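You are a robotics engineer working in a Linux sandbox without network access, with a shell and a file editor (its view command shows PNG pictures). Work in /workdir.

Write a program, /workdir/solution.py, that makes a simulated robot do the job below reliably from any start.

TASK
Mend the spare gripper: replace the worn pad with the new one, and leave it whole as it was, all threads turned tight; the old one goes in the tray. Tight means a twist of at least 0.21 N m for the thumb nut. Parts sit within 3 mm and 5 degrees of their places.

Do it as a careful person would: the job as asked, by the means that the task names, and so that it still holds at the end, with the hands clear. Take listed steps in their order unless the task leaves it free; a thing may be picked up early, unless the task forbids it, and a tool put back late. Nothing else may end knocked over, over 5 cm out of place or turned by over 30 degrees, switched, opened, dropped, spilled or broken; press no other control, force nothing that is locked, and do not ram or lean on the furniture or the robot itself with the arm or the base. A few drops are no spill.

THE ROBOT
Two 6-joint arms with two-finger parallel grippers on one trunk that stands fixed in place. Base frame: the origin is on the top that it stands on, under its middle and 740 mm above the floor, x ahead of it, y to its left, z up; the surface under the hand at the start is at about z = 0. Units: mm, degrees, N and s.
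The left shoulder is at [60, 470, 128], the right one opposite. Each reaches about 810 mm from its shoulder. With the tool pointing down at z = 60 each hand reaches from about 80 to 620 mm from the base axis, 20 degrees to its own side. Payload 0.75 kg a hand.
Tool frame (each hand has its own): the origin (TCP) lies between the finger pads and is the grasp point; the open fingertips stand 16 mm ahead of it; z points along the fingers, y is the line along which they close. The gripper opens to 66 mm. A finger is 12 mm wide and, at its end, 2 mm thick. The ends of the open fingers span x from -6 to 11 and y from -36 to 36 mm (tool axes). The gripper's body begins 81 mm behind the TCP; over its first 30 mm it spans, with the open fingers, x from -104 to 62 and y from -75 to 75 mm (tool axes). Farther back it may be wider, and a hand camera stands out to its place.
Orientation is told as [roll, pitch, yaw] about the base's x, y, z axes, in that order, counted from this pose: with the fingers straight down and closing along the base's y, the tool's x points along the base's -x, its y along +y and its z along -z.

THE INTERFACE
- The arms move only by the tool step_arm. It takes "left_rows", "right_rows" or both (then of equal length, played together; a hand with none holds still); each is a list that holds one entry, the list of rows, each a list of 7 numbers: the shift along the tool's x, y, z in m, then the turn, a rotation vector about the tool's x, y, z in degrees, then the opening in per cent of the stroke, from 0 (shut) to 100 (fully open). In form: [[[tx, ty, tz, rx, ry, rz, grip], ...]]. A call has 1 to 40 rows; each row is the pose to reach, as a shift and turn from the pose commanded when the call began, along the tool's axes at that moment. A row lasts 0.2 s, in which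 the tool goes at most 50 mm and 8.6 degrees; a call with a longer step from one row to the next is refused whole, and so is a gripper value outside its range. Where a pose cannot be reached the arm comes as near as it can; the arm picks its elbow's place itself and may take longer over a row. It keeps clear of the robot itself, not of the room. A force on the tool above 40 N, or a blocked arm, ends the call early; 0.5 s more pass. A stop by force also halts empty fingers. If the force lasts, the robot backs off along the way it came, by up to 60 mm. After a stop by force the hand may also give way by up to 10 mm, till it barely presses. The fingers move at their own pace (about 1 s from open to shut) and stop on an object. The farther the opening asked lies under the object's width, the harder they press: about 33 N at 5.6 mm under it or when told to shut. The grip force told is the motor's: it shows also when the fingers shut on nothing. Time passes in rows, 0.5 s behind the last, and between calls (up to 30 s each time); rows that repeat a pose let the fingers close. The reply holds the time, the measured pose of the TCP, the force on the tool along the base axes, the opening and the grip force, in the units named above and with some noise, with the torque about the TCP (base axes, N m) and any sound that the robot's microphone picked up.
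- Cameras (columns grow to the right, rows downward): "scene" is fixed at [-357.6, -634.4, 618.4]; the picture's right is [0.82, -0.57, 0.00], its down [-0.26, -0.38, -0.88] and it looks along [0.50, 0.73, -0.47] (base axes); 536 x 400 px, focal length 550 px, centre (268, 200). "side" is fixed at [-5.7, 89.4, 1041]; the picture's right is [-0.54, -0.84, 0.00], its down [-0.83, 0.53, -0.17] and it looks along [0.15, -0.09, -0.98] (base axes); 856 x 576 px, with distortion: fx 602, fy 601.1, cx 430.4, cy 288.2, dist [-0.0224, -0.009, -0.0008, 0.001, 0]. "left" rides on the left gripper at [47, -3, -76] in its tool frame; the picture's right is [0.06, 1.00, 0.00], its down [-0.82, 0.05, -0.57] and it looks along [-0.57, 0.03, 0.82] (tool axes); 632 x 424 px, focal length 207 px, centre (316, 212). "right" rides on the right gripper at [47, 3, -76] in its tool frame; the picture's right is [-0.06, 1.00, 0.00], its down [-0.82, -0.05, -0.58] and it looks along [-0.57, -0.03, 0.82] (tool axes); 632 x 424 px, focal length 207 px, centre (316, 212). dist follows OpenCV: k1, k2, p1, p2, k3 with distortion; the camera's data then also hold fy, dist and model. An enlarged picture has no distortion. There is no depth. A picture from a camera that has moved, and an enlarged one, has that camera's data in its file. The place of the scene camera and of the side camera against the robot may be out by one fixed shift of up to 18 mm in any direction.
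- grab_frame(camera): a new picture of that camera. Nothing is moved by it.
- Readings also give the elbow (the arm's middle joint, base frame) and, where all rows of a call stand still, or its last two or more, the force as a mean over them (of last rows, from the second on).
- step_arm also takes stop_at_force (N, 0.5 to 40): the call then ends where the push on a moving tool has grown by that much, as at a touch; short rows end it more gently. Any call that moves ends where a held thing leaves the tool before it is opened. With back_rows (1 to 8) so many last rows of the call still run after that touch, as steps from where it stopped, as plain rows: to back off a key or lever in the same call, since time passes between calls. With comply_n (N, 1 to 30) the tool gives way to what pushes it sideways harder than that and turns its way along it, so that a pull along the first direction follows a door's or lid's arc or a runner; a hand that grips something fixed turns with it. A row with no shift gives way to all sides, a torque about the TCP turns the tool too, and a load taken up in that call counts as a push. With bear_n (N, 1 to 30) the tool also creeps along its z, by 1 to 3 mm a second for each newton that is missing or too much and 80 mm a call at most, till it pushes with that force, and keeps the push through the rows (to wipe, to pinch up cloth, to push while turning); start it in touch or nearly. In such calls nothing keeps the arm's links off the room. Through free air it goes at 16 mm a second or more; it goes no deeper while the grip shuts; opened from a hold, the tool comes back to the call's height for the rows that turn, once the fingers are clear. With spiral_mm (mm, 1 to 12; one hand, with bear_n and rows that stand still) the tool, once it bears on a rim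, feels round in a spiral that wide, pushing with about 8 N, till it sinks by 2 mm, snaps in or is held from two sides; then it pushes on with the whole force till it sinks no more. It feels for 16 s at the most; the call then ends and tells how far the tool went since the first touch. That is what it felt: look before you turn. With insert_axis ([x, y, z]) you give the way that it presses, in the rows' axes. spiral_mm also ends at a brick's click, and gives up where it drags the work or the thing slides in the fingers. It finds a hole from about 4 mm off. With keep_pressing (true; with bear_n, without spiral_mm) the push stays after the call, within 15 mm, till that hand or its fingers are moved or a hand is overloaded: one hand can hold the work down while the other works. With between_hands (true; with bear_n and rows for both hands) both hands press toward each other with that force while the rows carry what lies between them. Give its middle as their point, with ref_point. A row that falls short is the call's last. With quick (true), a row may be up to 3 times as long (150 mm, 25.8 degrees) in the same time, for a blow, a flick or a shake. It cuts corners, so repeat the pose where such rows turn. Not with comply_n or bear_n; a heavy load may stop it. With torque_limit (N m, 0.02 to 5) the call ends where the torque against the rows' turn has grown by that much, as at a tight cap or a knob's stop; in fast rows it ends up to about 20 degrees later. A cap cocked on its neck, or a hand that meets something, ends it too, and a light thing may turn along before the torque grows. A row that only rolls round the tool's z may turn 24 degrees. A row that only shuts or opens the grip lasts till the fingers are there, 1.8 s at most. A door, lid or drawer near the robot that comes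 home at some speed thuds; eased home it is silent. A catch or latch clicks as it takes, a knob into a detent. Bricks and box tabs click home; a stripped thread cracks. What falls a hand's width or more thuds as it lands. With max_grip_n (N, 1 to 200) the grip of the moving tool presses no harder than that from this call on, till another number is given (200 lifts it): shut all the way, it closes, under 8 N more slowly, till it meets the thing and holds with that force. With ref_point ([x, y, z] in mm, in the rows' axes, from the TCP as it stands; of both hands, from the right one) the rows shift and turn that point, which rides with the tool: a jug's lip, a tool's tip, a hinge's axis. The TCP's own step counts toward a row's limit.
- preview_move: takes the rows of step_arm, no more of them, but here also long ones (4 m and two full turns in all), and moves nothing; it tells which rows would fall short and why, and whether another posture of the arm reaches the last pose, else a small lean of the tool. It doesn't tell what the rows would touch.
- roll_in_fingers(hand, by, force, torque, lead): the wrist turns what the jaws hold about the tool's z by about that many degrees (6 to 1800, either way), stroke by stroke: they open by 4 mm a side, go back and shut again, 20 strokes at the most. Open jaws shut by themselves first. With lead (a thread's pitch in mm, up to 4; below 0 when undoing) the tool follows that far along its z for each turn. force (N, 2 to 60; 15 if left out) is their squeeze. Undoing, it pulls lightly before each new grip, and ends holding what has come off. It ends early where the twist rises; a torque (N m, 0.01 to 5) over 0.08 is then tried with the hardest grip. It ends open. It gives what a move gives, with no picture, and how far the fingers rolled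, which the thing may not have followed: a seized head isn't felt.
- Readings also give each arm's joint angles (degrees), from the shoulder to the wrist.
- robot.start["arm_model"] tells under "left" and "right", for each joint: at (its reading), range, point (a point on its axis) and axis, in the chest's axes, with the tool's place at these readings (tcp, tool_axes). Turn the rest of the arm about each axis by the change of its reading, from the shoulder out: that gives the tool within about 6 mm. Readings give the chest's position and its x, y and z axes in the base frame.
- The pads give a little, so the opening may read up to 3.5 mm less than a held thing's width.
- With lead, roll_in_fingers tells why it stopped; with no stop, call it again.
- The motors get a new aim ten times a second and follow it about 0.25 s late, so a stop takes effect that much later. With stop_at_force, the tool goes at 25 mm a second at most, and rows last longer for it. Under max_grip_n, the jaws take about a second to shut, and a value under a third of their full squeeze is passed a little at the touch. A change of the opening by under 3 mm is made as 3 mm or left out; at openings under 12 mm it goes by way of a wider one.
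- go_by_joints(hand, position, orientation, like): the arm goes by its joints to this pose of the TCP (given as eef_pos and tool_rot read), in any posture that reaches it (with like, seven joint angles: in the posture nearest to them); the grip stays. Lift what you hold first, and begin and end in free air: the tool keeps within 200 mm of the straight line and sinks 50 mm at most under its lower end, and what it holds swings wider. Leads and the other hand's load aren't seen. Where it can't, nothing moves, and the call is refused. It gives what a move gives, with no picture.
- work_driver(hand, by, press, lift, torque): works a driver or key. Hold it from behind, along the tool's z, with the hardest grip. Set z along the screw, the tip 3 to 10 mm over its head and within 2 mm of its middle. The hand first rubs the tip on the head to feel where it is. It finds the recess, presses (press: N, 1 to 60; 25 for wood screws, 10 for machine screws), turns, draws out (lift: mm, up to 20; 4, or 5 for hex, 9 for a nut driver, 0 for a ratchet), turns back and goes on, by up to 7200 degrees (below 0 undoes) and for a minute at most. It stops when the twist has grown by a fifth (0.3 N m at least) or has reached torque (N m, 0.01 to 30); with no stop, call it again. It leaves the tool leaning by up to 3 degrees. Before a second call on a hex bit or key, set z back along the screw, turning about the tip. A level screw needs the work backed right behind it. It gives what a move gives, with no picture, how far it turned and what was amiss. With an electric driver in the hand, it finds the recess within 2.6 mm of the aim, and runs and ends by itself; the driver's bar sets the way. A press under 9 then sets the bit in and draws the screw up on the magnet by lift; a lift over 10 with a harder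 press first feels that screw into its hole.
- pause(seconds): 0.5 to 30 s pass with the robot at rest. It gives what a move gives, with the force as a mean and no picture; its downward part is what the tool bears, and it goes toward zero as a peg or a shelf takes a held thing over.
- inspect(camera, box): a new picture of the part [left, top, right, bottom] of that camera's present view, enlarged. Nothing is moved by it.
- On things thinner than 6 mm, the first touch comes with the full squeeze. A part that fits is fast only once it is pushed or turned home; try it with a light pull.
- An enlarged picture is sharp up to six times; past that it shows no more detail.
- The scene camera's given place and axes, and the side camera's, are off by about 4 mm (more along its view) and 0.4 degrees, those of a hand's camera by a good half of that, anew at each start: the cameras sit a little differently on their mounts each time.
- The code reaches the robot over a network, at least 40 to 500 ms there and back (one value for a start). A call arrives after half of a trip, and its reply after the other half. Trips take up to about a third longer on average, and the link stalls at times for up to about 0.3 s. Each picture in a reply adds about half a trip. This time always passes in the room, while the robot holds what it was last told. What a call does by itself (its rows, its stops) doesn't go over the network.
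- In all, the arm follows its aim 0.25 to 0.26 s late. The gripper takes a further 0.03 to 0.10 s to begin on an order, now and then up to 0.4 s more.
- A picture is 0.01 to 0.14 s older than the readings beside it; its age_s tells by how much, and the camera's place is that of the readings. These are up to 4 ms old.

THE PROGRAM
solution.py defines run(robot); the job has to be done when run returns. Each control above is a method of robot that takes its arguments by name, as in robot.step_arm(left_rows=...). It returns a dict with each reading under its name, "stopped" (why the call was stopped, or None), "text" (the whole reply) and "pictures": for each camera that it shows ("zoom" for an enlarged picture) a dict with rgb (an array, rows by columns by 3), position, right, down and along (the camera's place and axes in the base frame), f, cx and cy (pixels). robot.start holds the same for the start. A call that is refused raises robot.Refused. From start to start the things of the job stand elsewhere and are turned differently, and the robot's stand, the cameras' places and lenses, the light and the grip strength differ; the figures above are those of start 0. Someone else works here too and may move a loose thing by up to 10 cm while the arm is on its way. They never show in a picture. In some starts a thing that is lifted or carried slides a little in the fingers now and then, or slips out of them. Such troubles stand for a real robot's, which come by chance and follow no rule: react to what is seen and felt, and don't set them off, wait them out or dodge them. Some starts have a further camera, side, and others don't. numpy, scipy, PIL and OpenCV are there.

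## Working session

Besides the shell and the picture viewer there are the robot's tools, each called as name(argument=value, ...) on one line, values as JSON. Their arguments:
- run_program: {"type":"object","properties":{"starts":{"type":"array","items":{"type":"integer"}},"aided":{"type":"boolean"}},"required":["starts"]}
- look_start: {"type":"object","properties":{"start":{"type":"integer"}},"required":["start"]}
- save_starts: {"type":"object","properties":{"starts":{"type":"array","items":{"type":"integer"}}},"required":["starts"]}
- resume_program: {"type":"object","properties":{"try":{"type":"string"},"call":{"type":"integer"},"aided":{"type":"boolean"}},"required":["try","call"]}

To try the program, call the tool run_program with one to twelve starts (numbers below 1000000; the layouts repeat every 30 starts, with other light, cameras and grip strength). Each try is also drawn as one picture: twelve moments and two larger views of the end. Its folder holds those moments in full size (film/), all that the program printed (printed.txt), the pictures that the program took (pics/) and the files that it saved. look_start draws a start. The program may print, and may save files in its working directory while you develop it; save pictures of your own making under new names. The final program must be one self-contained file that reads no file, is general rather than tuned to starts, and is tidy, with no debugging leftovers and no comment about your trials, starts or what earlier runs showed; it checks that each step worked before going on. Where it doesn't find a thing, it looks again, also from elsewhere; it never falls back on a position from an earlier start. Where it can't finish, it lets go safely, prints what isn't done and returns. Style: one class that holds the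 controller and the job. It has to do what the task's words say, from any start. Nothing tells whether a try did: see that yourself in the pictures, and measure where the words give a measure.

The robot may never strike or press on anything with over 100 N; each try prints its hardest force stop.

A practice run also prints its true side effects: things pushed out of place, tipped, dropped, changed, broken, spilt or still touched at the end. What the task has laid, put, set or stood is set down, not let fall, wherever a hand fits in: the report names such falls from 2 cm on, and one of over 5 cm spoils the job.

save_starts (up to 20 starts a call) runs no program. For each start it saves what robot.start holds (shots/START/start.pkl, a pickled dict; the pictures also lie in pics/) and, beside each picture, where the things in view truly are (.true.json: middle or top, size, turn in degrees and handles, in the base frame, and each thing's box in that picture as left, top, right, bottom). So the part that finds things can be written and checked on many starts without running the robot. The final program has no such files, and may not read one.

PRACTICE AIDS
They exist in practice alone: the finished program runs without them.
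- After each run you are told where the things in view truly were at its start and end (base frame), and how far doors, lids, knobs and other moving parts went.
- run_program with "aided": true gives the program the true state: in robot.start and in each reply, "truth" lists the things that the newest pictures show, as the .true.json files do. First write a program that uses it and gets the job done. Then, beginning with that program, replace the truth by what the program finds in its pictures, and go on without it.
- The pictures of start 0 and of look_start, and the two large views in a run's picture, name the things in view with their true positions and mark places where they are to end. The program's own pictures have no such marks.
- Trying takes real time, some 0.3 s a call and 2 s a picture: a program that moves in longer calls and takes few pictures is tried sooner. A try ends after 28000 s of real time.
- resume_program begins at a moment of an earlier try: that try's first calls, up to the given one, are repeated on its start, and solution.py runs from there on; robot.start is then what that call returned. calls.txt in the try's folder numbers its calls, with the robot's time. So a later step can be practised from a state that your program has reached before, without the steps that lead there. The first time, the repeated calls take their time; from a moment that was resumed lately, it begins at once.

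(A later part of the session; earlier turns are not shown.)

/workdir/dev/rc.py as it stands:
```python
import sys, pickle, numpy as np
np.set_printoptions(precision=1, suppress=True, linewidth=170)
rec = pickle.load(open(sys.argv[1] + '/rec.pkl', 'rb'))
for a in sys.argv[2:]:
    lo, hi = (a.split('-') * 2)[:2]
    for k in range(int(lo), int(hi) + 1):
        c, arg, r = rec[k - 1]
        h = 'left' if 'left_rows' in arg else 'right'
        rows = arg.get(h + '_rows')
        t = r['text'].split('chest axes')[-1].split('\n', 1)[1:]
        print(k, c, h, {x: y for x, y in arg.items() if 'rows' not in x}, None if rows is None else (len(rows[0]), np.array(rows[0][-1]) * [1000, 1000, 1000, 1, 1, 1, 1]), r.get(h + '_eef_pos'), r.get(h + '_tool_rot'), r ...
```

```bash
cd /workdir && cat src/f_job.py
```

```text
    # ------------------------------------------------------------ handling

    def grip(self, hand, name, T, hold):
        """Line the fingers up just clear of the part that was seen at T, then go down and grip it."""
        goal = T @ hold
        self.opening[hand] = self.widest(name, goal, *finger_gap(name, hold) + np.array([16, 12, 8]))
        back = (inv(goal) @ self.tool(hand))[2, 3] + 2
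        clear = max(apply(inv(hold), points_on(PARTS[name]["shape"]))[:, 2].min() - TIP[2] - 9, back + 3)
        self.move(hand, goal @ pose((0, 0, back)), 10)
        for stop, side, height in ((goal @ pose((0, 0, clear)), 1.5, 4), (goal, 0.9, 1.2)):
            if not self.follow(hand, self.way_to(hand, stop, 5), stop_at_force=15)[0]:
                self.settle(hand, stop, side=side, height=height)
            elif np.linalg.norm(gap(goal, self.tool(hand))[:3]) > 3:
                raise Trouble(f"the fingers met something on their way to the {name}")
        self.close_on(hand, name, finger_gap(name, hold))
        self.carry(hand, name, T)

    def pick_up(self, hand):
        """Lift the gripped part clear of where it was; it may slide in the fingers on the way."""
        (name, in_hand), start = self.held[hand], self.tool(hand)
        for _ in range(3):
            short = 40 + (start @ in_hand - self.tool(hand) @ self.held[hand][1])[2, 3]
            if short > 7 and self.follow(hand, self.way_up(hand, short), stop_at_force=25)[0]:
                self.set_fingers(hand, 0)
                self.follow(hand, self.way_to(hand, start, 5), stop_at_force=15)
                self.release(hand)
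                raise Trouble(f"the {name} is stuck")
            if short <= 7 or not self.sight_held(hand):
                return

    def close_on(self, hand, name, width):
        if not width - 4.5 < self.set_fingers(hand, 0) < width + 2:
            raise Trouble(f"the fingers did not close on the {name}")

    def carry(self, hand, name, T):
        """Count the part that was gripped at T as held; the fingers have centred it and set it square."""
        in_hand = inv(self.tool(hand)) @ T
        across, grip = in_hand[1, :3], apply(in_hand, PARTS[name]["grip"])
        across = across * ((1, 1, 0) if name == "nut" else np.abs(across) > 0.7)
        turn = np.degrees(np.cross(in_hand[:3, :3] @ across, (0, 1, 0)))
        in_hand = twist(np.r_[0, -grip[1], 0, turn], grip) @ in_hand
        self.held[hand], self.sure, self.balked = (name, in_hand), True, False
        self.loose.pop(name, None)
        self.on_rig = [other for other in self.on_rig if other != name]

    def way_up(self, hand, height):
        """The path straight up, or back along the fingers where the robot's own body is in the way."""
        T, row = self.tool(hand), [float(-height / 1000 * k) for k in self.down(hand)] + [0, 0, 0, 100]
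        if tilt_of(T) < 170 and "body" in self.call("preview_move", **{hand + "_rows": [[row]]})["text"]:
            return self.way_to(hand, T @ pose((0, 0, -height)), 6)
        over = self.aloft(hand, T, T[2, 3] + height)
        return self.way_to(hand, raised(T, height) if over is None else over, 6)

    def lift(self, hand, height):
        self.run_free(hand, self.way_up(hand, height))

    def release(self, hand):
        name, in_hand = self.held.pop(hand)
        self.set_fingers(hand, finger_gap(name, inv(in_hand)) + 14)

    def hover(self, hand, T, height):
        """Carry the held part to above a pose."""
        goal = T @ inv(self.held[hand][1])
        over = self.aloft(hand, goal, goal[2, 3] + height)
        self.travel(hand, raised(goal, height) if over is None else over)

    def set_down(self, hand, T):
        """From above it, set the held part down at a pose."""
        name, sure = self.held[hand][0], self.sight_held(hand)
        goal, opening = T @ inv(self.held[hand][1]), self.now[hand + "_opening"]
        room = clearance(apply(goal, hand_points(opening)), self.obstacles())
        if room < -2 or not clears_table(raised(goal, 5), opening):
            raise Trouble(f"the {name} has slid in the fingers")
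        self.move(hand, raised(goal, 12 if sure else 35), 12)
        self.lower(hand, goal, 3.5)
        early = self.tool(hand)[2, 3] > goal[2, 3] + 8
        if sure and early and not self.balked:      # if it touches early again, it sits otherwise than it looks
            self.balked = True
            self.free &= np.linalg.norm((GROUND - middle_of(name, T))[:, :2], axis=1) > 25
            raise Trouble(f"something is in the way of the {name}")
        if sure and not early and (tilt_of(T) < 1 or name == "worn pad"):
            self.loose[name] = T
        self.release(hand)
        self.lift(hand, 50)

    def park(self, hand, T=None):
        """Set the held part down on the table, at T if that is still bare."""
        name, in_hand = self.held[hand]
        as_held = (self.tool(hand) @ in_hand)[:3, :3]
        for _ in range(3):
            for _, rest, turn in self.stances(name, inv(in_hand))[:6] + [(0, as_held, as_held)]:
                T = self.placing(hand, name, inv(in_hand), rest, turn) if T is None else T
            if T is None:
                break
            self.hover(hand, T, 65)
            self.review(self.with_load(self.look(hand)))
            if clearance(apply(T @ inv(in_hand), self.bulk(hand)), self.obstacles()) > 3:
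                return self.set_down(hand, T)
            T = None
        raise Trouble(f"there is no room on the table for the {name}")

    def fetch(self, name):
        """Go to a loose part and, if it is still there, pick it up or bring it into a better position for that."""
        if name == "nut" and self.on_stud(self.loose[name]):
            self.rise = np.clip(self.loose.pop(name)[2, 3] - PARTS[name]["seat"][2], 0, THREAD)
            self.on_rig.append(name)
            return self.undo_nut(self.main)
        known, (_, hand, hold, _) = self.loose[name], self.next_move(name)
        planned, stand = known @ hold, known @ hold @ pose((0, 0, -STANDOFF))
        self.opening[hand] = self.widest(name, stand, STROKE, 56, 46, 36, 24)
        with self.attempt(hand, planned):
            self.travel(hand, stand)
        self.visits += 1
        if not self.sight(hand, name):
            if self.visits < 3:
                return
            self.loose[name] = known    # it keeps being found here, but shows badly from this side
        T, (gripped, chosen, hold, place) = self.loose[name], self.next_move(name)
        if chosen != hand or self.off_stand(hand, T @ hold) > 25:
            if self.visits > 3:
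                self.vain.append((hand, planned))
            return
        self.visits = 0
        if not gripped:
            return self.drag(hand, name, T @ hold, place @ hold)
        with self.attempt(hand, T @ hold):
            self.grip(hand, name, T, hold)
        self.pick_up(hand)
        if place is not None:
            self.park(hand, place)

    def drag(self, hand, name, start, end):
        """Press the shut fingers on a part, and draw it along."""
        del self.loose[name]
        self.vain.append((hand, start))
        self.set_fingers(hand, 0)
        self.move(hand, start @ pose((0, 0, -12)), 8)
        self.lower(hand, start, 4)
        end = at_height(end, self.tool(hand)[2, 3])
        self.follow(hand, self.way_to(hand, end, 5), bear_n=5, insert_axis=self.down(hand))
        self.lift(hand, 45)

    def on_stud(self, T):
        x, y, z = apply(inv(self.rig) @ T, (0, 0, 0)) - PARTS["nut"]["seat"]
        return np.hypot(x, y) < 4 and abs(z) < THREAD + 4 and tilt_of(T) < 10 and "keeper" in self.on_rig

    def search(self, name):
        """Look for a thing, first round the hand that moved last, then over the spare gripper and the whole table."""
        here, jaw, tried = self.tool(self.active)[:3, 3], apply(self.rig, JAW_MIDDLE), []
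        near = [(hand, place + (0, -40 * side, 0), 90 * side, 230) for side in (1, -1)
                for hand, place in ((self.active, here), (self.main, jaw))]
        far = [(hand, T[:3, 3], yaw_of(T), T[2, 3])
               for pair in zip(*OUTLOOKS.values()) for hand, T in zip(HANDS, pair)]
        for hand, *outlook in near + far:
            if hand not in self.held:
                self.opening[hand] = STROKE
            if not self.go_to(hand, self.over(hand, *outlook)):
                continue
            view = self.with_load(self.look(hand))
            if name == "tray" and self.note(name, [view]):
                return
            for place, _ in self.traces(view, name, 0.5) if name != "tray" else ():
                if all(np.linalg.norm(place - other) > 35 for other in tried):
                    tried.append(place)
                    if self.locate(hand, name, place):
                        return
        raise Trouble(f"the {name} was not found")

    def go_to(self, hand, goal):
        """Bring the hand to a pose, if there is one and a way to it; tells whether that worked."""
        path = None if goal is None else self.route(hand, goal)
        return path is not None and not (len(path) > 1 and self.follow(hand, path)[0])

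    def go_home(self, hand):
        self.travel(hand, OUTLOOKS[hand][0])

    def visit_rig(self, hand, place):
        """Bring the tool to a pose in the spare gripper's frame; returns that frame as seen now, and the view."""
        self.travel(hand, self.rig @ place)
        rig, views = self.sight_rig(hand)
        self.gauge_joints(views[-1], rig)
        view = self.posed(views[-1])
        return view["tool"] @ inv(views[-1]["tool"]) @ rig, view

    # ------------------------------------------------------------ the nut

    def wind(self, hand, angle):
        """Roll the wrist to an angle from the middle of its range."""
        self.roll(hand, angle - self.aim[hand][5] * self.roll_sign(hand))

    def nut_pose(self, rig):
        return raised(rig @ pose(PARTS["nut"]["seat"]), self.rise)

    def reach_nut(self, hand):
        """Put the open fingers round the nut on its stud; returns the spare gripper's frame."""
        hold = self.nut_pose(np.eye(4)) @ grasp("nut")
        self.opening[hand] = 44
        rig, _ = self.visit_rig(hand, raised(hold, 25))
        self.settle(hand, raised(rig @ hold, 22), side=2, height=4, lean=1.5)
        self.move(hand, rig @ hold, 5)
        return rig

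    def grip_nut(self, hand, rig, angle):
        """Grip the nut on its stud afresh, with the wrist at an angle."""
        self.set_fingers(hand, 42)
        self.wind(hand, angle)
        self.settle(hand, self.nut_pose(rig) @ grasp("nut", yaw_of(inv(rig) @ self.tool(hand))), side=1.5)
        self.close_on(hand, "nut", 30)

    def turn_nut(self, hand, by, step, **options):
        """Turn the gripped nut, clockwise for more than 0; returns why the turn was stopped, or None."""
        before = self.angles(hand)[5]
        stopped = self.roll(hand, by, step, **options)
        turns = (self.angles(hand)[5] - before) * self.roll_sign(hand) / 360
        self.rise = min(self.rise - turns * PITCH, THREAD)
        return stopped

    def comes_free(self, hand):
        """Pull lightly on what is gripped, and tell whether it follows."""
        aim, T = self.aim[hand], self.tool(hand)
        self.follow(hand, self.way_to(hand, raised(T, 4), 4))
        if self.bearing(hand) > -5 and self.tool(hand)[2, 3] > T[2, 3] + 1:
            return True
        self.play(hand, [aim])
        return False

    def undo_nut(self, hand):
        self.visit_rig(hand, downward((-20, 20, 200), 50))
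        rig = self.reach_nut(hand)
        for _ in range(14):
            self.grip_nut(hand, rig, SWEEP / 2)
            in_hand = inv(self.tool(hand)) @ self.nut_pose(rig)
            self.turn_nut(hand, -SWEEP, 24)
            if self.rise > THREAD - 2 and self.comes_free(hand):
                self.carry(hand, "nut", self.tool(hand) @ in_hand)
                return self.lift(hand, 30)
        raise Trouble("the nut does not come off")

    def start_nut(self, hand):
        """Set the held nut on the stud, and turn it until the thread holds it."""
        self.travel(hand, self.rig @ downward((0, 0, 150), 90))
        self.wind(hand, -SWEEP / 2)
        in_hand = self.held[hand][1]
        self.held[hand] = "nut", in_hand @ level((0, 0, 0), -yaw_of(inv(self.rig) @ self.tool(hand) @ in_hand))
        goal = self.line_up(hand)
        self.sink(hand, goal[2, 3] + THREAD - 4, 6)
        if self.tool(hand)[2, 3] < goal[2, 3] + THREAD - 4:
            raise Trouble("the nut has missed the stud")
        self.rise = THREAD
        if self.turn_nut(hand, SWEEP, 12, torque_limit=0.15) or self.comes_free(hand):
            self.wind(hand, -SWEEP / 2)
            raise Trouble("the nut has not taken the thread")
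        self.release(hand)
        self.on_rig.append("nut")
        self.lift(hand, 25)

    def tighten_nut(self, hand):
        rig, drags, jams = self.reach_nut(hand), [], 0
        for _ in range(12):
            self.grip_nut(hand, rig, -SWEEP / 2)
            if not self.turn_nut(hand, SWEEP, 12, torque_limit=0.12):
                drags.append(self.now[hand + "_moment"][2])
            elif self.rise > 2.5:
                jams += 1
            elif self.twist_home(hand, rig, np.clip(np.median(drags or [0]), 0.08, 0.2) + TWIST):
                self.set_fingers(hand, 44)
                self.lift(hand, 30)
                self.rise = 0.0
                self.check_seat(hand, "nut")
                self.tight = True
                return
            self.rise = max(self.rise, 0)
            if jams > 2:
                break
        self.on_rig.remove("nut")
        raise Trouble("the nut does not run down and get tight")

    def twist_home(self, hand, rig, wanted):
        """Turn the nut on in small steps, and tell whether it has taken the wanted twist."""
        self.grip_nut(hand, rig, -SWEEP / 4)
        twists = [0.0, 0.0]
        for _ in range(16):
            self.turn_nut(hand, 2.5, 2.5)
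            twists.append(self.now[hand + "_moment"][2])
            if np.mean(twists[-2:]) > wanted:
                return True
        return np.median(twists[-5:]) > wanted - 0.07

    # ------------------------------------------------------------ the other steps

    def survey(self):
        """Look the table over, and gauge the cameras and arms on the way."""
        views = []
        for hand in HANDS:
            self.go_home(hand)
        for hand in ("right", "left"):
            for k, outlook in enumerate(OUTLOOKS[hand]):
                sighted = any(sighting[0] == hand for sighting in self.sightings)
                if k > 2 and sighted and hand in self.gauged:
                    break
                self.travel(hand, outlook)
                if hand not in self.gauged:
                    self.gauge_camera(hand)
                views.append(self.look(hand))
                rig = self.find_rig(views[-1]) if hand in self.gauged else None
                if rig is not None:
                    self.gauge_joints(views[-1], rig)
        if len({sighting[0] for sighting in self.sightings}) < 2:
            raise Trouble("the spare gripper was not found")
        self.main = self.nearest(self.rig[:3, 3])
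        views = [self.posed(view) for view in views]
        self.leaflet = self.find_leaflet(views)
        self.free = np.any([on_ground(view, colour_mask(view, "table"), GROUND) for view in views], axis=0)
        for name in ("tray", "new pad"):
            self.note(name, views)

    def take_off(self, name):
        """Lift the keeper or a pad off the jaw."""
        seat = pose(PARTS[name]["seat"])
        grips = [(hand, hold) for hand, hold in self.grips(name, self.rig @ seat, 0.5) if abs(hold[0, 1]) > 0.9]
        if not grips:
            raise Trouble(f"the {name} is out of reach")
        hand, hold = min(grips, key=lambda grip: (not self.suits(grip[0], name, grip[1]), grip[0] != self.main))
        self.opening[hand] = finger_gap(name, hold) + 16
        rig, _ = self.visit_rig(hand, seat @ hold @ pose((0, 0, -37)))
        self.grip(hand, name, rig @ seat, hold)
        self.pick_up(hand)

    def sight_tray(self, hand):
        """Look at the tray from above."""
        for y, yaw, height in ((-5, 90, 190), (10, 90, 240), (5, -90, 190), (-5, 90, 190)):
            if "tray" not in self.loose:
                self.search("tray")
            before = self.loose["tray"][:3, 3]
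            if self.go_to(hand, self.over(hand, before + (0, y, 0), yaw, height)) and self.sight(hand, "tray"):
                if np.linalg.norm(self.loose["tray"][:3, 3] - before) < 45:
                    return
        raise Trouble("the tray is not to be seen")

    def discard(self, hand):
        """Set the held worn pad down in the tray."""
        T = None
        if "tray" not in self.loose or self.suits(hand, "worn pad", inv(self.held[hand][1])):
            self.sight_tray(hand)
            T = self.tray_place(hand, inv(self.held[hand][1]))
        if T is None:
            return self.park(hand)
        self.hover(hand, T, 60)
        self.set_down(hand, T)
        self.check_tray(hand)

    def in_tray(self, place):
        return "tray" in self.loose and (np.abs(apply(inv(self.loose["tray"]), place)) < (56, 46, 45)).all()

    def binned(self):
        return "worn pad" in self.loose and self.in_tray(middle_of("worn pad", self.loose["worn pad"]))

    def check_tray(self, hand):
        """Look whether the worn pad is in the tray."""
        self.opening[hand] = STROKE
        self.sight_tray(hand)
        if not any(self.in_tray(place) for place, _ in self.traces(self.look(hand), "worn pad", 0.5)):
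            self.loose.pop("worn pad", None)
            raise Trouble("the worn pad does not show in the tray")

    def line_up(self, hand):
        """Bring the held part just above its place on the jaw; returns the tool's pose with the part at its seat."""
        name, in_hand = self.held[hand]
        part, seat = PARTS[name], pose(PARTS[name]["seat"])
        rig, _ = self.visit_rig(hand, raised(seat, part["entry"] + 12) @ inv(in_hand))
        if not self.sight_held(hand) or not self.suits(hand, name, inv(self.held[hand][1])):
            raise Trouble(f"the {name} has slid in the fingers")
        in_hand = self.held[hand][1]
        goal = rig @ seat @ inv(in_hand)
        self.move(hand, raised(goal, part["entry"] + 4), 4)
        self.settle(hand, raised(goal, part["entry"] + 4), apply(in_hand, part["nose"]), side=0.45, height=2)
        return goal

    def put_on(self, hand):
        """Slide the held pad or keeper down to its seat."""
        name = self.held[hand][0]
        goal = self.line_up(hand)
        inside = goal[2, 3] + PARTS[name]["entry"] - 4
        self.sink(hand, inside, 8)
        if self.tool(hand)[2, 3] > inside + 1:
            self.send(hand, np.zeros((5, 6)), self.aim[hand], bear_n=8, spiral_mm=3, insert_axis=self.down(hand))
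        if self.tool(hand)[2, 3] < inside + 2:
            self.lower(hand, goal, 7)
        if self.tool(hand)[2, 3] > goal[2, 3] + 5:
            raise Trouble(f"the {name} does not go down to its seat")
        self.release(hand)
        self.on_rig.append(name)
        self.lift(hand, 40)
        self.check_seat(hand, name)

    def check_seat(self, hand, name):
        """Look whether the part that was put on last is at its seat; if not, it has to be found anew."""
        for hand, place in ((hand, inv(self.rig) @ self.tool(hand)), (self.main, downward((10, 30, 160), 90))):
            rig, view = self.visit_rig(hand, place)
            if self.at_seat(view, rig, name):
                return
        self.on_rig.remove(name)
        raise Trouble(f"the {name} is not at its seat")

    # ------------------------------------------------------------ the job

    def step(self):
        """Do what the state of the work asks for next; returns whether the job is done."""
        stripped = "worn pad" not in self.on_rig
        missing = [name for name in ("new pad", "keeper", "nut") if name not in self.on_rig]
        lost = [name for name in reversed(PARTS) if name not in self.on_rig and name not in self.loose]
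        in_way = [name for name, T in self.loose.items() if middle_of(name, T)[2] > 50
                  or name not in ("tray", "worn pad") and self.in_tray(middle_of(name, T))]
        if self.free is None:
            self.survey()
        elif self.held:
            (hand, (name, in_hand)), = self.held.items()
            if name == "worn pad":
                self.discard(hand)
            elif not (stripped and name == missing[0] and self.sure and self.suits(hand, name, inv(in_hand))):
                self.park(hand)
            elif name == "nut":
                self.start_nut(hand)
            else:
                self.put_on(hand)
        elif lost:
            self.search(lost[0])
        elif in_way:
            self.fetch(max(in_way, key=lambda name: middle_of(name, self.loose[name])[2]))
        elif not stripped:
            self.undo_nut(self.main) if "nut" in self.on_rig else self.take_off(self.on_rig[-1])
        elif not self.binned():
            self.fetch("worn pad")
        elif missing:
            self.fetch(missing[0])
        elif not self.tight:
            self.tighten_nut(self.main)
        else:
            self.check_tray(self.nearest(self.loose["tray"][:3, 3]))
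            return True
        return False

    def recover(self):
        """After a step has failed: find out whether the hand still holds its part, and get it clear."""
        hand = self.active
        if hand in self.held:
            self.set_fingers(hand, 0)
        elif self.opening[hand] < STROKE:
            self.set_fingers(hand, min(max(self.now[hand + "_opening"] + 12, self.opening[hand]), STROKE))
        if self.tool(hand)[2, 3] < 180:
            self.lift(hand, 45)

    def work(self):
        troubles, upset = [], False
        for _ in range(150):
            try:
                if upset:
                    upset = False
                    self.recover()
                if self.step():
                    return
            except Trouble as trouble:
                troubles, upset = troubles + [str(trouble)], True
                if len(troubles) > 30 or troubles[-8:].count(troubles[-1]) == 8 and "slipped" not in troubles[-1]:
                    raise
                print(f"Trying again: {trouble}.")
        raise Trouble("too many steps were needed")

    def let_go(self, hand):
        """Set down what the hand still holds: on a bare spot, or else on whatever is under it."""
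        with suppress(Trouble):
            self.recover()
            if hand in self.held:
                self.park(hand)
        if hand in self.held:
            self.lower(hand, at_height(self.tool(hand), 20), 3.5)
            self.release(hand)
            self.lift(hand, 50)

    def undone(self):
        return (["the worn pad is not in the tray"] * (not self.binned())
                + [f"the {name} is not on the jaw" for name in ("new pad", "keeper", "nut") if name not in self.on_rig]
                + ["the nut has not been tightened"] * (not self.tight))

    def run(self):
        try:
            self.work()
            print("The new pad is in, the nut is tight and the worn pad is in the tray.")
        except Trouble as trouble:
            with suppress(Trouble):
                self.let_go(next(iter(self.held), self.active))
            print(f"Stopped, because {trouble}. Not done: {'; '.join(self.undone()) or 'the last check'}.")
        for hand in HANDS:
            with suppress(Trouble):
                self.go_home(hand)
```

```bash
cd /workdir && cat src/c_arm.py src/d_see.py
```

```text
# ---------------------------------------------------------------- the controller and the job

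HANDS = ("left", "right")
JOINTS = [0, 1, 3, 4, 5, 6]
FRICTION = np.array([0.3, 0.5, 0.45, 0.1, 0.12, 0.35])    # about how far each joint stops short of its aim
ZERO_SPREAD = np.array([1.0, 1.5, 1.5, 2.5, 2.5, 2.5])    # about how far each joint's reading is off
ROW_LIMITS = (48, 8.3)                                    # the longest shift and turn in one row
SWEEP = 300                                               # the wrist's turn in one stroke
TWIST = 0.3                                               # N m beyond the wrist's friction; 0.21 count as tight
STANDOFF = 48                                             # from how far the hand looks before it grips
OUTLOOKS = {hand: [downward((x, side * y, z), side * yaw) for x, y, z, yaw in (
    (220, 340, 330, 0), (300, 180, 340, 0), (150, 190, 350, 0), (230, 130, 320, 0), (60, 260, 350, 0),
    (220, 130, 300, -90), (330, 330, 340, -90))] for hand, side in zip(HANDS, (1, -1))}


class Trouble(Exception):
    """A step did not work."""


class Mender:
    def __init__(self, robot):
        self.robot, self.now = robot, dict(robot.start)
        self.chest = pose(self.now["chest position"], Rotation.from_matrix(self.now["chest axes"]).as_matrix().T)
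        self.model = self.now["arm_model"]
        self.zero = {hand: np.zeros(6) for hand in HANDS}
        self.lead = {hand: np.array([-FRICTION, FRICTION]) for hand in HANDS}
        self.aim = {hand: self.angles(hand) for hand in HANDS}
        self.opening = {hand: STROKE for hand in HANDS}
        self.lens = self.now["pictures"]
        self.mount = {hand: inv(self.reading(hand)) @ camera_pose(self.lens[hand]) for hand in HANDS}
        self.gauged, self.sightings, self.vain, self.visits = set(), [], [], 0
        self.rig, self.main, self.leaflet, self.free = None, None, [], None
        self.on_rig, self.loose, self.held = ["worn pad", "keeper", "nut"], {}, {}
        self.active, self.sure, self.balked, self.rise, self.tight = "right", True, False, 0.0, False

    def call(self, control, **arguments):
        try:
            reply = getattr(self.robot, control)(**arguments)
        except self.robot.Refused as refusal:
            raise Trouble(f"{control} was refused: {refusal}") from refusal
        self.now.update(reply)
        return reply

    # ------------------------------------------------------------ kinematics

    def forward(self, hand, angles):
        """The tool's pose at joint angles, and its shift and turn for a degree of each joint."""
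        model, T, hinges = self.model[hand], self.chest, []
        for j, angle in zip(JOINTS, angles):
            axis, point = np.divide(model["axis"][j], np.linalg.norm(model["axis"][j])), np.array(model["point"][j])
            hinges.append((T[:3, :3] @ axis, apply(T, point)))
            T = T @ twist(np.r_[0, 0, 0, axis * (angle - model["at"][j])], point)
        T = T @ pose(model["tcp"], Rotation.from_matrix(model["tool_axes"]).as_matrix().T)
        axes, points = np.array(hinges).transpose(1, 0, 2)
        return T, np.hstack([np.radians(np.cross(axes, T[:3, 3] - points)), axes]).T

    def solve(self, hand, goal, angles):
        """The joint angles near the given ones that put the tool at a pose, or None."""
        for _ in range(25):
            T, J = self.forward(hand, angles)
            miss = gap(goal, T)
            if np.abs(miss).max() < 2e-3:
                return angles
            step = np.linalg.lstsq(J, miss, rcond=None)[0]
            angles = angles + step / max(1, np.abs(step).max() / 25)
        return None

    def in_range(self, hand, angles, margin=2.0):
        if angles is None:
            return False
        low, high = np.array(self.model[hand]["range"])[JOINTS].T
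        read = angles - self.zero[hand]
        return bool(((read > low + margin) & (read < high - margin)).all())

    def reading(self, hand):
        turn = Rotation.from_euler("xyz", self.now[hand + "_tool_rot"], degrees=True).as_matrix()
        return pose(self.now[hand + "_eef_pos"], turn) @ DOWN

    def angles(self, hand):
        """The joint angles as read, to more digits than the reply gives."""
        rough = np.array(self.now[hand + "_joint angles"])[JOINTS]
        fine = self.solve(hand, self.reading(hand), rough)
        return rough if fine is None else fine

    def tool(self, hand):
        """The true pose of the tool."""
        return self.forward(hand, self.angles(hand) + self.zero[hand])[0]

    def path(self, hand, angles, goal, pace):
        """True joint angles along the straight way to a pose, at most pace mm apart; None if it is out of reach."""
        start = self.forward(hand, angles)[0]
        turn = goal[:3, :3] @ start[:3, :3].T
        yaw = np.degrees(np.arctan2(turn[1, 0] - turn[0, 1], turn[0, 0] + turn[1, 1]))
        shift, lean = goal[:3, 3] - start[:3, 3], rotvec(level((0, 0, 0), -yaw)[:3, :3] @ turn)
        for yaw in (yaw, yaw - np.copysign(360, yaw)):
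            count = int(1.5 * max(np.linalg.norm(shift) / pace, np.linalg.norm([*lean, yaw]) / 7.5)) + 1
            path = [angles]
            for t in eased(count)[1:]:
                T = level(start[:3, 3] + t * shift, t * yaw) @ pose(turn=t * lean) @ pose(turn=start[:3, :3])
                path.append(self.solve(hand, T, path[-1]))
                if not self.in_range(hand, path[-1], 0.5):
                    break
            else:
        return None

    # ------------------------------------------------------------ moving

    def play(self, hand, aims, **options):
        """Send joint aims as rows; returns why the call was stopped, or None."""
        aims = list(aims)
        while aims:
            aim, rows = self.aim[hand], []
            first = last = self.forward(hand, aim)[0]
            while aims and len(rows) < 40 and not (rows and np.linalg.norm(rows[-1][3:]) > 150):
                T = self.forward(hand, aims[0])[0]
                if (np.linalg.norm(gap(T, last).reshape(2, 3), axis=1) > ROW_LIMITS).any():
                    aims.insert(0, (aim + aims[0]) / 2)
                else:
                    aim, last, step = aims.pop(0), T, inv(first) @ T
                    rows.append([*step[:3, 3] / 1000, *rotvec(step)])
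            stopped = self.send(hand, rows, aim, **options)
            if stopped:
                return stopped
        return None

    def send(self, hand, rows, aim, **options):
        """Make one call of rows that ends at a joint aim, and check that what the hand held is still there."""
        rows = [[*map(float, row), 100 * self.opening[hand] / STROKE] for row in rows]
        stopped = self.call("step_arm", **{hand + "_rows": [rows]}, **options)["stopped"]
        self.active, self.aim[hand] = hand, aim
        if not stopped and np.linalg.norm(gap(self.forward(hand, aim)[0], self.reading(hand))[:3]) > 28:
            stopped = "it did not get where it was sent"
        if stopped or "bear_n" in options:
            self.take_up(hand)
        if hand in self.held and not self.holding(hand):
            raise Trouble(f"the {self.held.pop(hand)[0]} has slipped out of the fingers")
        return stopped

    def holding(self, hand):
        name, in_hand = self.held[hand]
        return self.now[hand + "_opening"] > min(finger_gap(name, inv(in_hand)) - 6, 15)

    def take_up(self, hand):
        """Go on from where the robot's own routine or stop has left the arm."""
        self.aim[hand] = self.angles(hand)
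        self.lead[hand] -= self.lead[hand].mean(axis=0)

    def follow(self, hand, path, **options):
        """Run through true joint angles, aiming beyond them by what each joint's friction takes."""
        back, ahead = self.lead[hand]
        ways = np.clip(np.diff(path, axis=0) * (len(path) - 1) / 0.05, -1, 1)
        for k in np.flatnonzero(~ways.any(axis=1)):
            ways[k] = ways[max(k - 1, 0)]
        aims = list(path[1:] - self.zero[hand] + (ahead + back) / 2 + ways * (ahead - back) / 2)
        return self.play(hand, aims + aims[-1:], **options), ways[-1]

    def run_free(self, hand, path):
        """Follow a path through free air, and learn from where the joints come to rest."""
        stopped, way = self.follow(hand, path)
        if stopped:
            raise Trouble(f"the {hand} arm was stopped: {stopped}")
        short = np.clip(path[-1] - self.zero[hand] - self.angles(hand), -0.5, 0.5)
        self.lead[hand] += short * abs(way) * (0.4 + 0.2 * np.array([-way, way]))

    def way_to(self, hand, goal, pace):
        path = self.path(hand, self.angles(hand) + self.zero[hand], goal, pace)
        if path is None:
            raise Trouble(f"the {hand} hand cannot reach {goal[:3, 3].round()}")
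        return path

    def move(self, hand, goal, pace=40.0):
        self.run_free(hand, self.way_to(hand, goal, pace))

    def settle(self, hand, goal, point=TIP, side=0.6, height=1.2, lean=0.9):
        """Bring a point of the tool close to its goal; the wrist, which sticks least, does the fine part."""
        for k in range(8):
            angles = self.angles(hand) + self.zero[hand]
            T, J = self.forward(hand, angles)
            J[:3] += np.radians(np.cross(J[3:].T, T[:3, :3] @ point)).T
            miss = gap(goal @ pose(point), T @ pose(point))
            if np.hypot(*miss[:2]) < side and abs(miss[2]) < height and np.abs(miss[3:]).max() < lean:
                return
            step = np.r_[0, 0, 0, np.linalg.solve(J[[0, 1, 5], 3:], miss[[0, 1, 5]])]
            rest = miss - J @ step
            if k < 6 and (abs(rest[2]) > height or np.abs(rest[3:]).max() > 0.9 * lean):
                step = np.linalg.solve(J, miss)
                step[:3] *= abs(step[:3]) > 0.12
                step[3:] = np.linalg.solve(J[[0, 1, 5], 3:], (miss - J[:, :3] @ step[:3])[[0, 1, 5]])
            step[3:] *= abs(step[3:]) > (0.18 * side, 0.18 * side, 0.4 * lean)
            # A joint cannot make a very small step, so the wrist first goes a little the other way.
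            run_up = np.r_[0, 0, 0, -np.sign(step[3:]) * np.maximum(0.6 - abs(step[3:]), 0)] * (abs(step) < 0.35)
            self.run_free(hand, angles + np.array([0 * step] + [run_up] * 2 * int(run_up.any()) + [step]))

    def bearing(self, hand):
        """The upward force on the tool."""
        return self.now[hand + "_wrist_force"][2]

    def down(self, hand):
        """Straight down, in the tool's axes."""
        return (-self.tool(hand)[2, :3]).tolist()

    def sink(self, hand, floor, force):
        """Let the shoulder alone lower the tool, which keeps it on its line, to a height or until it bears a force."""
        angles = self.angles(hand)
        drop = -1 / self.forward(hand, angles + self.zero[hand])[1][2, 1]
        aim = angles + self.lead[hand].mean(axis=0)
        aim[1] = self.aim[hand][1] + np.clip((aim[1] - self.aim[hand][1]) * np.sign(drop), 0, None) * np.sign(drop)
        for _ in range(int(max(self.tool(hand)[2, 3] - floor, 0) / 1.3) + 6):
            if self.tool(hand)[2, 3] < floor or self.bearing(hand) > force:
                break
            aim = aim + 1.3 * drop * np.eye(6)[1]
            if self.play(hand, [aim], stop_at_force=15):
                break

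    def lower(self, hand, goal, force):
        """Go straight down to just above a pose, and on until the tool bears a force."""
        if not self.follow(hand, self.way_to(hand, raised(goal, 2), 4), stop_at_force=15)[0]:
            self.sink(hand, goal[2, 3] - 10, force)

    def roll(self, hand, by, step=24, **options):
        """Turn the tool about its own axis, clockwise as seen from above."""
        count = max(int(np.ceil(abs(by) / step)), 1)
        aim = self.aim[hand] + np.r_[np.zeros(5), by * self.roll_sign(hand)]
        return self.send(hand, [[0, 0, 0, 0, 0, by * k / count] for k in range(1, count + 1)], aim, **options)

    def roll_sign(self, hand):
        return np.sign(np.dot(self.model[hand]["axis"][6], self.model[hand]["tool_axes"][2]))

    def set_fingers(self, hand, opening, **options):
        self.opening[hand] = opening
        self.play(hand, [self.aim[hand]] * 2, **options)
        return self.now[hand + "_opening"]

    # ------------------------------------------------------------ looking

    def hand_view(self, hand, picture):
        """A hand camera's picture as a view, with the camera at its true pose."""
        fingers = finger_shape(self.now[hand + "_opening"])
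        return self.posed(dict(picture, hand=hand, angles=self.angles(hand), fingers=fingers))

    def posed(self, view):
        tool = self.forward(view["hand"], view["angles"] + self.zero[view["hand"]])[0]
        return dict(view, tool=tool, pose=tool @ self.mount[view["hand"]], mask=moved(view["fingers"], tool))

    def look(self, hand):
        return self.hand_view(hand, self.call("grab_frame", camera=hand)["pictures"][hand])

    def zoom(self, hand, solids, margin=10.0):
        """An enlarged view of solids, with a margin in mm around them."""
        view = dict(self.lens[hand], pose=self.tool(hand) @ self.mount[hand])
        corners = np.vstack([s["corners"] for s in solids])
        pixels, size = project(view, corners), np.array(view["rgb"].shape[1::-1])
        depth = max(apply(inv(view["pose"]), corners)[:, 2].mean(), 50)
        half = size / 2 * np.clip(((np.ptp(pixels, axis=0) + 2 * margin * view["f"] / depth) / size).max(), 1 / 6, 1)
        middle = np.clip((pixels.min(axis=0) + pixels.max(axis=0)) / 2, half, size - half)
        frame = [int(round(edge)) for edge in (*(middle - half), *(middle + half))]
        return self.hand_view(hand, self.call("inspect", camera=hand, box=frame)["pictures"]["zoom"])

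    def gauge_camera(self, hand):
        """Find where the camera really sits on the hand, from the open fingertips."""
        tips = fingertip_shape(self.now[hand + "_opening"])
        view = dict(self.zoom(hand, moved(tips, self.tool(hand))), mask=[])
        guesses = [pose(depth * view["pose"][:3, 2]) @ view["tool"] for depth in (0, -4, 4, -8, 8)]
        tool, share = max((fit([view], tips, guess, TABLE, np.repeat([3, 0.35], 3), TIP, 7) for guess in guesses),
                          key=lambda fitted: fitted[1])
        if share > 0.85:
            self.mount[hand] = inv(tool) @ view["pose"]
            self.gauged.add(hand)

    def gauge_joints(self, view, rig):
        """Find by how much the joints' readings are off, from this and all earlier sightings of the spare gripper."""
        def unpack(x):
            return dict(zip(HANDS, x[:12].reshape(2, 6))), level((*x[12:14], 0), x[14])

        def misses(x):
            zero, frame = unpack(x)
            seen = [gap(self.forward(hand, angles + zero[hand])[0] @ T @ pose(JAW_MIDDLE), frame @ pose(JAW_MIDDLE))
                    / np.repeat([1, 0.25], 3) / (0.3 + np.linalg.norm(apply(T, JAW_MIDDLE)) / 150)
                    for hand, angles, T in self.sightings]
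            return np.concatenate([*seen, x[:6] / ZERO_SPREAD, x[6:12] / ZERO_SPREAD])

        self.sightings.append((view["hand"], view["angles"], inv(view["tool"]) @ rig))
        first = np.r_[self.zero["left"], self.zero["right"], rig[:2, 3], yaw_of(rig)]
        self.zero, self.rig = unpack(least_squares(misses, first, loss="soft_l1", f_scale=2.0).x)

    def find_rig(self, view):
        """The spare gripper's pose in a wide view, told by its two brass nuts and its one orange pad; or None."""
        nuts = [place for place, _ in patches(view, colour_mask(view, "brass"), TABLE, 112, *PARTS["nut"]["area"])]
        orange, best = colour_mask(view, "orange"), (0.6, None)
        for worn, sound in itertools.permutations(nuts, 2):
            way = sound - worn
            yaw = np.degrees(np.arctan2(-way[0], way[1]))
            guess = level((*(worn + sound)[:2] / 2, 0), yaw) @ pose((0, -SPAN / 2, 0))
            pads = [silhouette(view, moved(seated(["new pad"]), T)) for T in (guess, guess @ OTHER_JAW)]
            worn_share, sound_share = ((orange & pad).sum() / max(pad.sum(), 1) for pad in pads)
            if abs(np.linalg.norm(way) - SPAN) < 35 and sound_share > worn_share + 0.2:
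                rig, share = fit([view], rig_shape(self.on_rig), guess, TABLE, np.repeat([15, 3], 3),
                                 (0, SPAN / 2, 110), 12)
                best = max(best, (share, rig), key=lambda found: found[0])
        return best[1]

    def sight_rig(self, hand, doubt=1.0):
        """The spare gripper's pose as this hand sees it now, with the wide and the close view that show it."""
        shape, others = rig_shape(self.on_rig), TABLE + self.leaflet + self.loose_shapes()
        for doubt in (doubt, 4.0):
            views = [self.with_load(self.look(hand))]
            rig, share = fit(views, shape, self.rig, others, doubt * np.repeat([4, 1], 3), JAW_MIDDLE, 6 * doubt)
            if share > 0.6:
                views.append(self.with_load(self.zoom(hand, moved(JAW + seated(("nut", "new pad")), rig), 15)))
                rig, share = fit(views, shape, rig, others, np.repeat([2, 0.7], 3), JAW_MIDDLE, 2)
                if share > 0.6:
                    self.review(views[0])
                    return rig, views
        raise Trouble("the spare gripper is not to be seen")

    def with_load(self, view):
        """The view with what the hand holds counted as standing in front of the lens."""
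        if view["hand"] not in self.held:
            return view
        name, in_hand = self.held[view["hand"]]
        return dict(view, mask=view["mask"] + moved(PARTS[name]["shape"], view["tool"] @ in_hand))

    def traces(self, view, name, share=1.0):
        """Where at least a share of a thing may show in a wide view, by its colour, as (place, patch)."""
        part, known = PARTS[name], self.obstacles(name)
        colours = ("brown", "orange", "brass") if name == "worn pad" else (part["colour"],)
        alike = [s for s in known if s["paint"] in map(PAINT.get, colours)]
        taken = cv2.dilate(silhouette(view, alike + view["mask"]).astype(np.uint8), np.ones((5, 5), np.uint8)) > 0
        ground = TABLE + [s for s in known if s["paint"] != PAINT["unknown"] and name != "tray"]
        found = patches(view, colour_mask(view, part["colour"]) & ~taken, ground, part["middle"][2],
                        share * part["area"][0], part["area"][1])
        return [(place, patch) for place, patch in found
                if clearance(np.linspace(view["pose"][:3, 3], place, 30), ROBOT + self.leaflet) > 0]

    def find(self, view, name):
        """The likeliest rough poses of a thing that rests on the table, from a wide view, best first."""
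        found, rig = [], moved(rig_shape(self.on_rig), self.rig)
        for (_, patch), rest in itertools.product(self.traces(view, name), PARTS[name]["rests"]):
            turns = [resting(name, rest, yaw=yaw) for yaw in range(0, 360, 15)]
            matches = ranked(match_patch(view, name, patch, turns, self.obstacles(name)))
            opposite = [m for m in matches if "pad" in name and np.linalg.norm(gap(m[1], matches[0][1])[3:]) > 100]
            found += [(score - 0.04 * any(rest), T) for score, T in matches[:1] + opposite[:1]
                      if clearance(middle_of(name, T)[None] * (1, 1, 0) + (0, 0, 5), rig) > 4]
        return [T for score, T in ranked(found) if score > 0.6][:6]

    def refine(self, views, name, guess, lean):
        """Fit a loose thing to close views; returns how well it shows there (0 to 1), and its pose."""
        stand, doubt = level(middle_of(name, guess)), PARTS[name].get("doubt", 1)
        T, share = fit(views, moved(PARTS[name]["shape"], inv(stand) @ guess), stand, TABLE + self.obstacles(name),
                       (6 * doubt, 6 * doubt, 4, lean, lean, 10), (0, 0, 0), 7 * doubt, slack=1.0 * (len(views) > 1))
        T = right_way(views, name, T @ inv(stand) @ guess)
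        return share * np.mean([self.covers(view, name, T) for view in views]), T

    def sight(self, hand, name):
        """See from where the hand is how a loose thing lies now; tells whether it was found."""
        wide, known, shape = self.with_load(self.look(hand)), self.loose.pop(name), PARTS[name]["shape"]
        # Two rests can have the same outline; a thing that was moved most likely still has the same side up.
        guesses = [(T, 0.3, 1.0 if T[2, :3] @ known[2, :3] > 0.9 else 0.92) for T in self.find(wide, name)]
        if name == "tray":
            guesses.append((at_height(known, 0), 0.3, 1.0))
        elif self.showing(wide, name, known, PARTS[name]["colour"]) > 0.5:
            near = [g for g in guesses if np.linalg.norm(middle_of(name, g[0]) - middle_of(name, known)) < 40]
            guesses = [(known, 1.0, 1.1)] + near
        if guesses:
            view, found = self.with_load(self.zoom(hand, moved(shape, guesses[0][0]), 14)), []
            for guess, lean, trust in guesses:
                score, T = self.refine([view], name, guess, lean)
                afloat = points_on(moved(shape, T))[:, 2].min() - points_on(moved(shape, guess))[:, 2].min()
                found.append((score * trust * np.exp(-(afloat / 7 / PARTS[name].get("doubt", 1)) ** 2), T))
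            score, T = ranked(found)[0]
            if score > 0.45:
                self.loose[name] = T
        return name in self.loose

    def locate(self, hand, name, place):
        """Look from three sides how a part lies at a place, on whatever it may be; tells whether it is there."""
        eyes, seen = [], []
        for T in self.viewpoints(hand, place):
            eye = (T @ self.mount[hand])[:3, 3]
            if len(seen) < 3 and len(eyes) < len(seen) + 2 and all(
                    np.linalg.norm(eye - other) > 70 for other in eyes) and self.go_to(hand, T):
                eyes.append(eye)
                view = self.look(hand)
                near = [trace for trace in self.traces(view, name, 0.25) if np.linalg.norm(trace[0] - place) < 70]
                for spot, patch in near[:1]:
                    seen.append((view, patch, self.zoom(hand, [dict(corners=spot + [[-25], [25]])], 20)))
        score, T = self.make_out(name, *zip(*seen)) if len(seen) > 1 else (0, None)
        if score > 0.4:
            self.loose[name] = T
        return name in self.loose

    def make_out(self, name, views, masks, close):
        """The pose of a part that wide views show as patches, fitted to close views, and how well it shows there."""
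        found = [(0, T) for T in tumbled(name, crossing(views, map(centroid, masks)))]
        for view, patch in zip(views, masks):
            matches = match_patch(view, name, patch, [T for _, T in found], self.obstacles(name))
            found = ranked((a + b, T) for (a, _), (b, T) in zip(found, matches))[:len(found) // 3 + 30]
        guesses = [(T, 0.3, 1.0) for T in self.find(views[-1], name)]
        seat = self.rig @ pose(PARTS[name]["seat"])
        if np.linalg.norm(middle_of(name, seat) - middle_of(name, found[0][1])) < 25:
            guesses.append((raised(seat, THREAD * (name == "nut")), 0.3, 1.0))
        for _, T in found:
            if len(guesses) < 24 and all(np.linalg.norm(gap(T, other)[3:]) > 30
                                         for other, lean, _ in guesses if lean > 1):
                guesses.append((T, 10, 0.9))
        fits, around = [], TABLE + self.obstacles(name)
        for guess, lean, trust in guesses:
            score, T = self.refine(close, name, self.refine(close, name, guess, lean)[1], lean)
            afloat = clearance(points_on(moved(PARTS[name]["shape"], T)), around)
            fits.append((score * trust * (0.7 + 0.3 * np.exp(-(afloat / 4) ** 2)), T))
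            if len(fits) > 7 and ranked(fits)[0][0] > 0.75:
                break
        return ranked(fits)[0]

    def note(self, name, views):
        """Remember a thing's place on the table from the nearest view that shows it; tells whether one did."""
        found = [(-np.linalg.norm(view["pose"][:3, 3] - T[:3, 3]), T) for view in views
                 for T in self.find(view, name)[:1]]
        if found:
            self.loose[name] = ranked(found)[0][1]
        return bool(found)

    def showing(self, view, name, T, colour):
        """How much of a thing's silhouette at a pose has a colour (0 to 1); 0.5 if the view cannot tell."""
        hiding = view["mask"] + above(self.obstacles(name), middle_of(name, T)[2])
        shown = silhouette(view, moved(PARTS[name]["shape"], T)) & ~silhouette(view, hiding)
        return colour_mask(view, colour)[shown].mean() if shown.sum() > 200 else 0.5

    def review(self, view):
        """Catch up with loose things that a wide view shows to have moved."""
        for name, T in list(self.loose.items()):
            if self.showing(view, name, T, "table") > 0.7:
                del self.loose[name]
                self.note(name, [view])

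    def at_seat(self, view, rig, name):
        """Whether a view shows a part at its seat on the jaw."""
        part, seat = PARTS[name], rig @ pose(PARTS[name]["seat"])
        others = TABLE + moved(rig_shape([other for other in self.on_rig if other != name]), rig)
        T, share = fit([view], part["shape"], seat, others, (1, 1, 3, 1.5, 1.5, 1.5), (0, 0, 0), 3)
        return share > 0.55 and np.abs(gap(T, seat)).max() < 2.5

    def covers(self, view, name, T):
        """How well a part at a pose accounts for its colour in the picture (0 to 1)."""
        shown, known = silhouette(view, moved(PARTS[name]["shape"], T)), self.obstacles(name)
        coloured = colour_mask(view, PARTS[name]["colour"])
        near = cv2.dilate(shown.astype(np.uint8), np.ones((41, 41), np.uint8)) > 0
        alike = silhouette(view, [s for s in known if s["paint"] == PAINT[PARTS[name]["colour"]]])
        hidden = silhouette(view, view["mask"] + above(known, middle_of(name, T)[2]))
        free = near & (shown | ~alike) & (coloured | ~hidden)
        return overlap(shown & free, coloured & free)

    def sight_held(self, hand):
        """Measure how the part sits in the fingers, where it may have slid down; tells whether that worked."""
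        name, in_hand = self.held[hand]
        shape, pinched, best = PARTS[name]["shape"], np.abs(in_hand[1, :3]) > 0.7, (0.6, None)
        view = self.zoom(hand, moved(shape, self.tool(hand) @ in_hand), 13)
        spread = np.r_[np.where(pinched, 0.6, 3), np.where(pinched, 5, 1.5)]
        for doubt, slide in itertools.product((1, 3), (0, 4, 8, 12, 16, -4, -8)):
            T, share = fit([view], shape, raised(view["tool"] @ in_hand, -slide), TABLE + self.obstacles(),
                           spread * doubt, apply(inv(in_hand), TIP), 3 * doubt)
            best = max(best, (share, T), key=lambda fitted: fitted[0])
            if best[0] > (0.9 if doubt == 1 else 0.75):
                break
        self.sure = best[1] is not None
        if self.sure:
            self.held[hand] = name, inv(view["tool"]) @ right_way([view], name, best[1])
        return self.sure

    def find_leaflet(self, views):
        """The leaflet's board, from where its white meets the table."""
        white = np.any([on_ground(view, colour_mask(view, "white"), GROUND) for view in views], axis=0)
        white &= (GROUND[:, 0] > self.rig[0, 3] + 55) & (GROUND[:, 0] < 620)
        white = white.reshape(GROUND_SHAPE).astype(np.uint8)
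        white = cv2.morphologyEx(white, cv2.MORPH_OPEN, np.ones((2, 2), np.uint8))
        points, best = GROUND[white.ravel() > 0], (12, [])
        for yaw in range(-40, 41, 2) if len(points) else ():
            ahead, aside = apply(level((0, 0, 0), -yaw), points).T[:2]
            foot = np.sort(ahead)[min(3, len(ahead) - 1)]
            edge = aside[ahead < foot + 20]
            edge = max((edge[(edge >= end) & (edge < end + 430)] for end in edge), key=len)
            board = level((0, 0, 0), yaw) @ pose((foot - 8, (edge.min() + edge.max()) / 2, 0))
            best = max(best, (len(edge), moved(LEAFLET, board)), key=lambda found: found[0])
        return best[1]

    def loose_shapes(self, *but):
        return [s for name, T in self.loose.items() if name not in but
                for s in moved(TRAY_WALLS if name == "tray" else PARTS[name]["shape"], T)]

    def obstacles(self, *but):
        """All that stands on the table, except the named parts."""
        on_rig = [name for name in self.on_rig if name not in but]
        return ROBOT + self.leaflet + moved(rig_shape(on_rig), self.rig) + self.loose_shapes(*but)
```

```bash
cd /workdir && python dev/rc.py runs/042_start123 226-245 | cut -c1-300
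```

```text
226 step_arm right {} (2, array([0, 0, 0, 0, 0, 0, 0])) [217.5, -0.9, 193.6] [-1.6, 2.3, 161.0] [0.5, 4.2, 0.0] 0.0 None 
227 step_arm right {} (2, array([ 0. ,  0. ,  0. ,  0. ,  0. ,  0. , 18.2])) [217.6, -0.8, 193.4] [-1.6, 2.3, 160.9] [1.5, 4.6, 1.5] 12.2 None 
228 step_arm right {} (15, array([ 11.4,  41.1, -40.7,  -1.9,  -1. ,  66.9, 100. ])) [214.1, -43.5, 233.0] [-0.6, -0.4, 94.4] [0.4, 1.3, 0.3] 65.9 None 
229 grab_frame right {'camera': 'right'} None None None None None None 
230 step_arm right {} (6, array([ 96.9, -46.2,  -0.8,   0.9,   0.1,  -0.8, 100. ])) [266.9, -136.7, 232.5] [-1.4, -1.1, 94.4] [0.9, 2.4, 0.9] 65.9 None 
231 grab_frame right {'camera': 'right'} None None None None None None 
232 step_arm right {} (28, array([-154.8,   35.3,   10.4,   -4.8,    0.8,  153.6,  100. ])) [221.0, 9.4, 231.4] [2.4, 4.0, -58.7] [-0.9, -4.4, -2.2] 65.9 None 
233 step_arm right {} (10, array([ 25.9,   6.6,   2.3,  -2.3,   0. ,  26.7, 100. ])) [216.0, 37.7, 226.3] [2.6, 4.9, -85.8] [1.0, 2.9, 1.6] 65.9 None 
234 grab_frame right {'camera': 'right'} None None None None None None 
235 step_arm right {} (7, array([  80.3, -100.2,   73.8,    0.3,    5.7,    0.3,  100. ])) [112.2, 117.2, 160.4] [2.5, 10.4, -85.7] [-0.7, -5.0, -2.8] 65.9 None 
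236 grab_frame right {'camera': 'right'} None None None None None None 
237 inspect right {'camera': 'right', 'box': [106, 60, 263, 165]} None None None None None None 
238 step_arm right {} (28, array([  24.5,  -25.9,   -9.3,  -12.6,    2.8, -153.5,  100. ])) [84.5, 139.2, 157.4] [6.0, -17.7, 66.5] [0.0, 3.7, -0.3] 65.9 None 
239 step_arm right {} (10, array([ -1.6,   5. ,   0.5,  -0.3,  -1.5, -26.8, 100. ])) [80.5, 141.7, 158.8] [-2.9, -20.1, 94.7] [-0.1, 1.9, 0.7] 65.9 None 
240 grab_frame right {'camera': 'right'} None None None None None None 
241 inspect right {'camera': 'right', 'box': [313, 0, 539, 151]} None None None None None None 
242 step_arm right {} (17, array([ 41. , 213.7, -12.1,  -5.2,  11.6,   1.6, 100. ])) [-47.2, 131.5, 147.3] [2.0, -27.8, 94.0] [0.8, -3.9, 0.1] 65.9 None 
243 preview_move right {} (1, array([-20.1,   3.2, -40.2,   0. ,   0. ,   0. , 100. ])) None None None None None 
244 step_arm right {} (13, array([-18.8,   1.3, -33.9,   0.1,   0.6,  -0.1, 100. ])) [-46.6, 132.2, 186.7] [2.0, -26.7, 93.6] [0.9, -4.5, -1.5] 65.9 None 
245 step_arm left {} (2, array([ -0.4,  -2.8,   7.3,  -1.5,   1.3,   0.4, 100. ])) [223.1, 345.1, 329.2] [1.6, -1.2, 1.2] [1.3, 0.0, 1.4] 65.3 None 
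```

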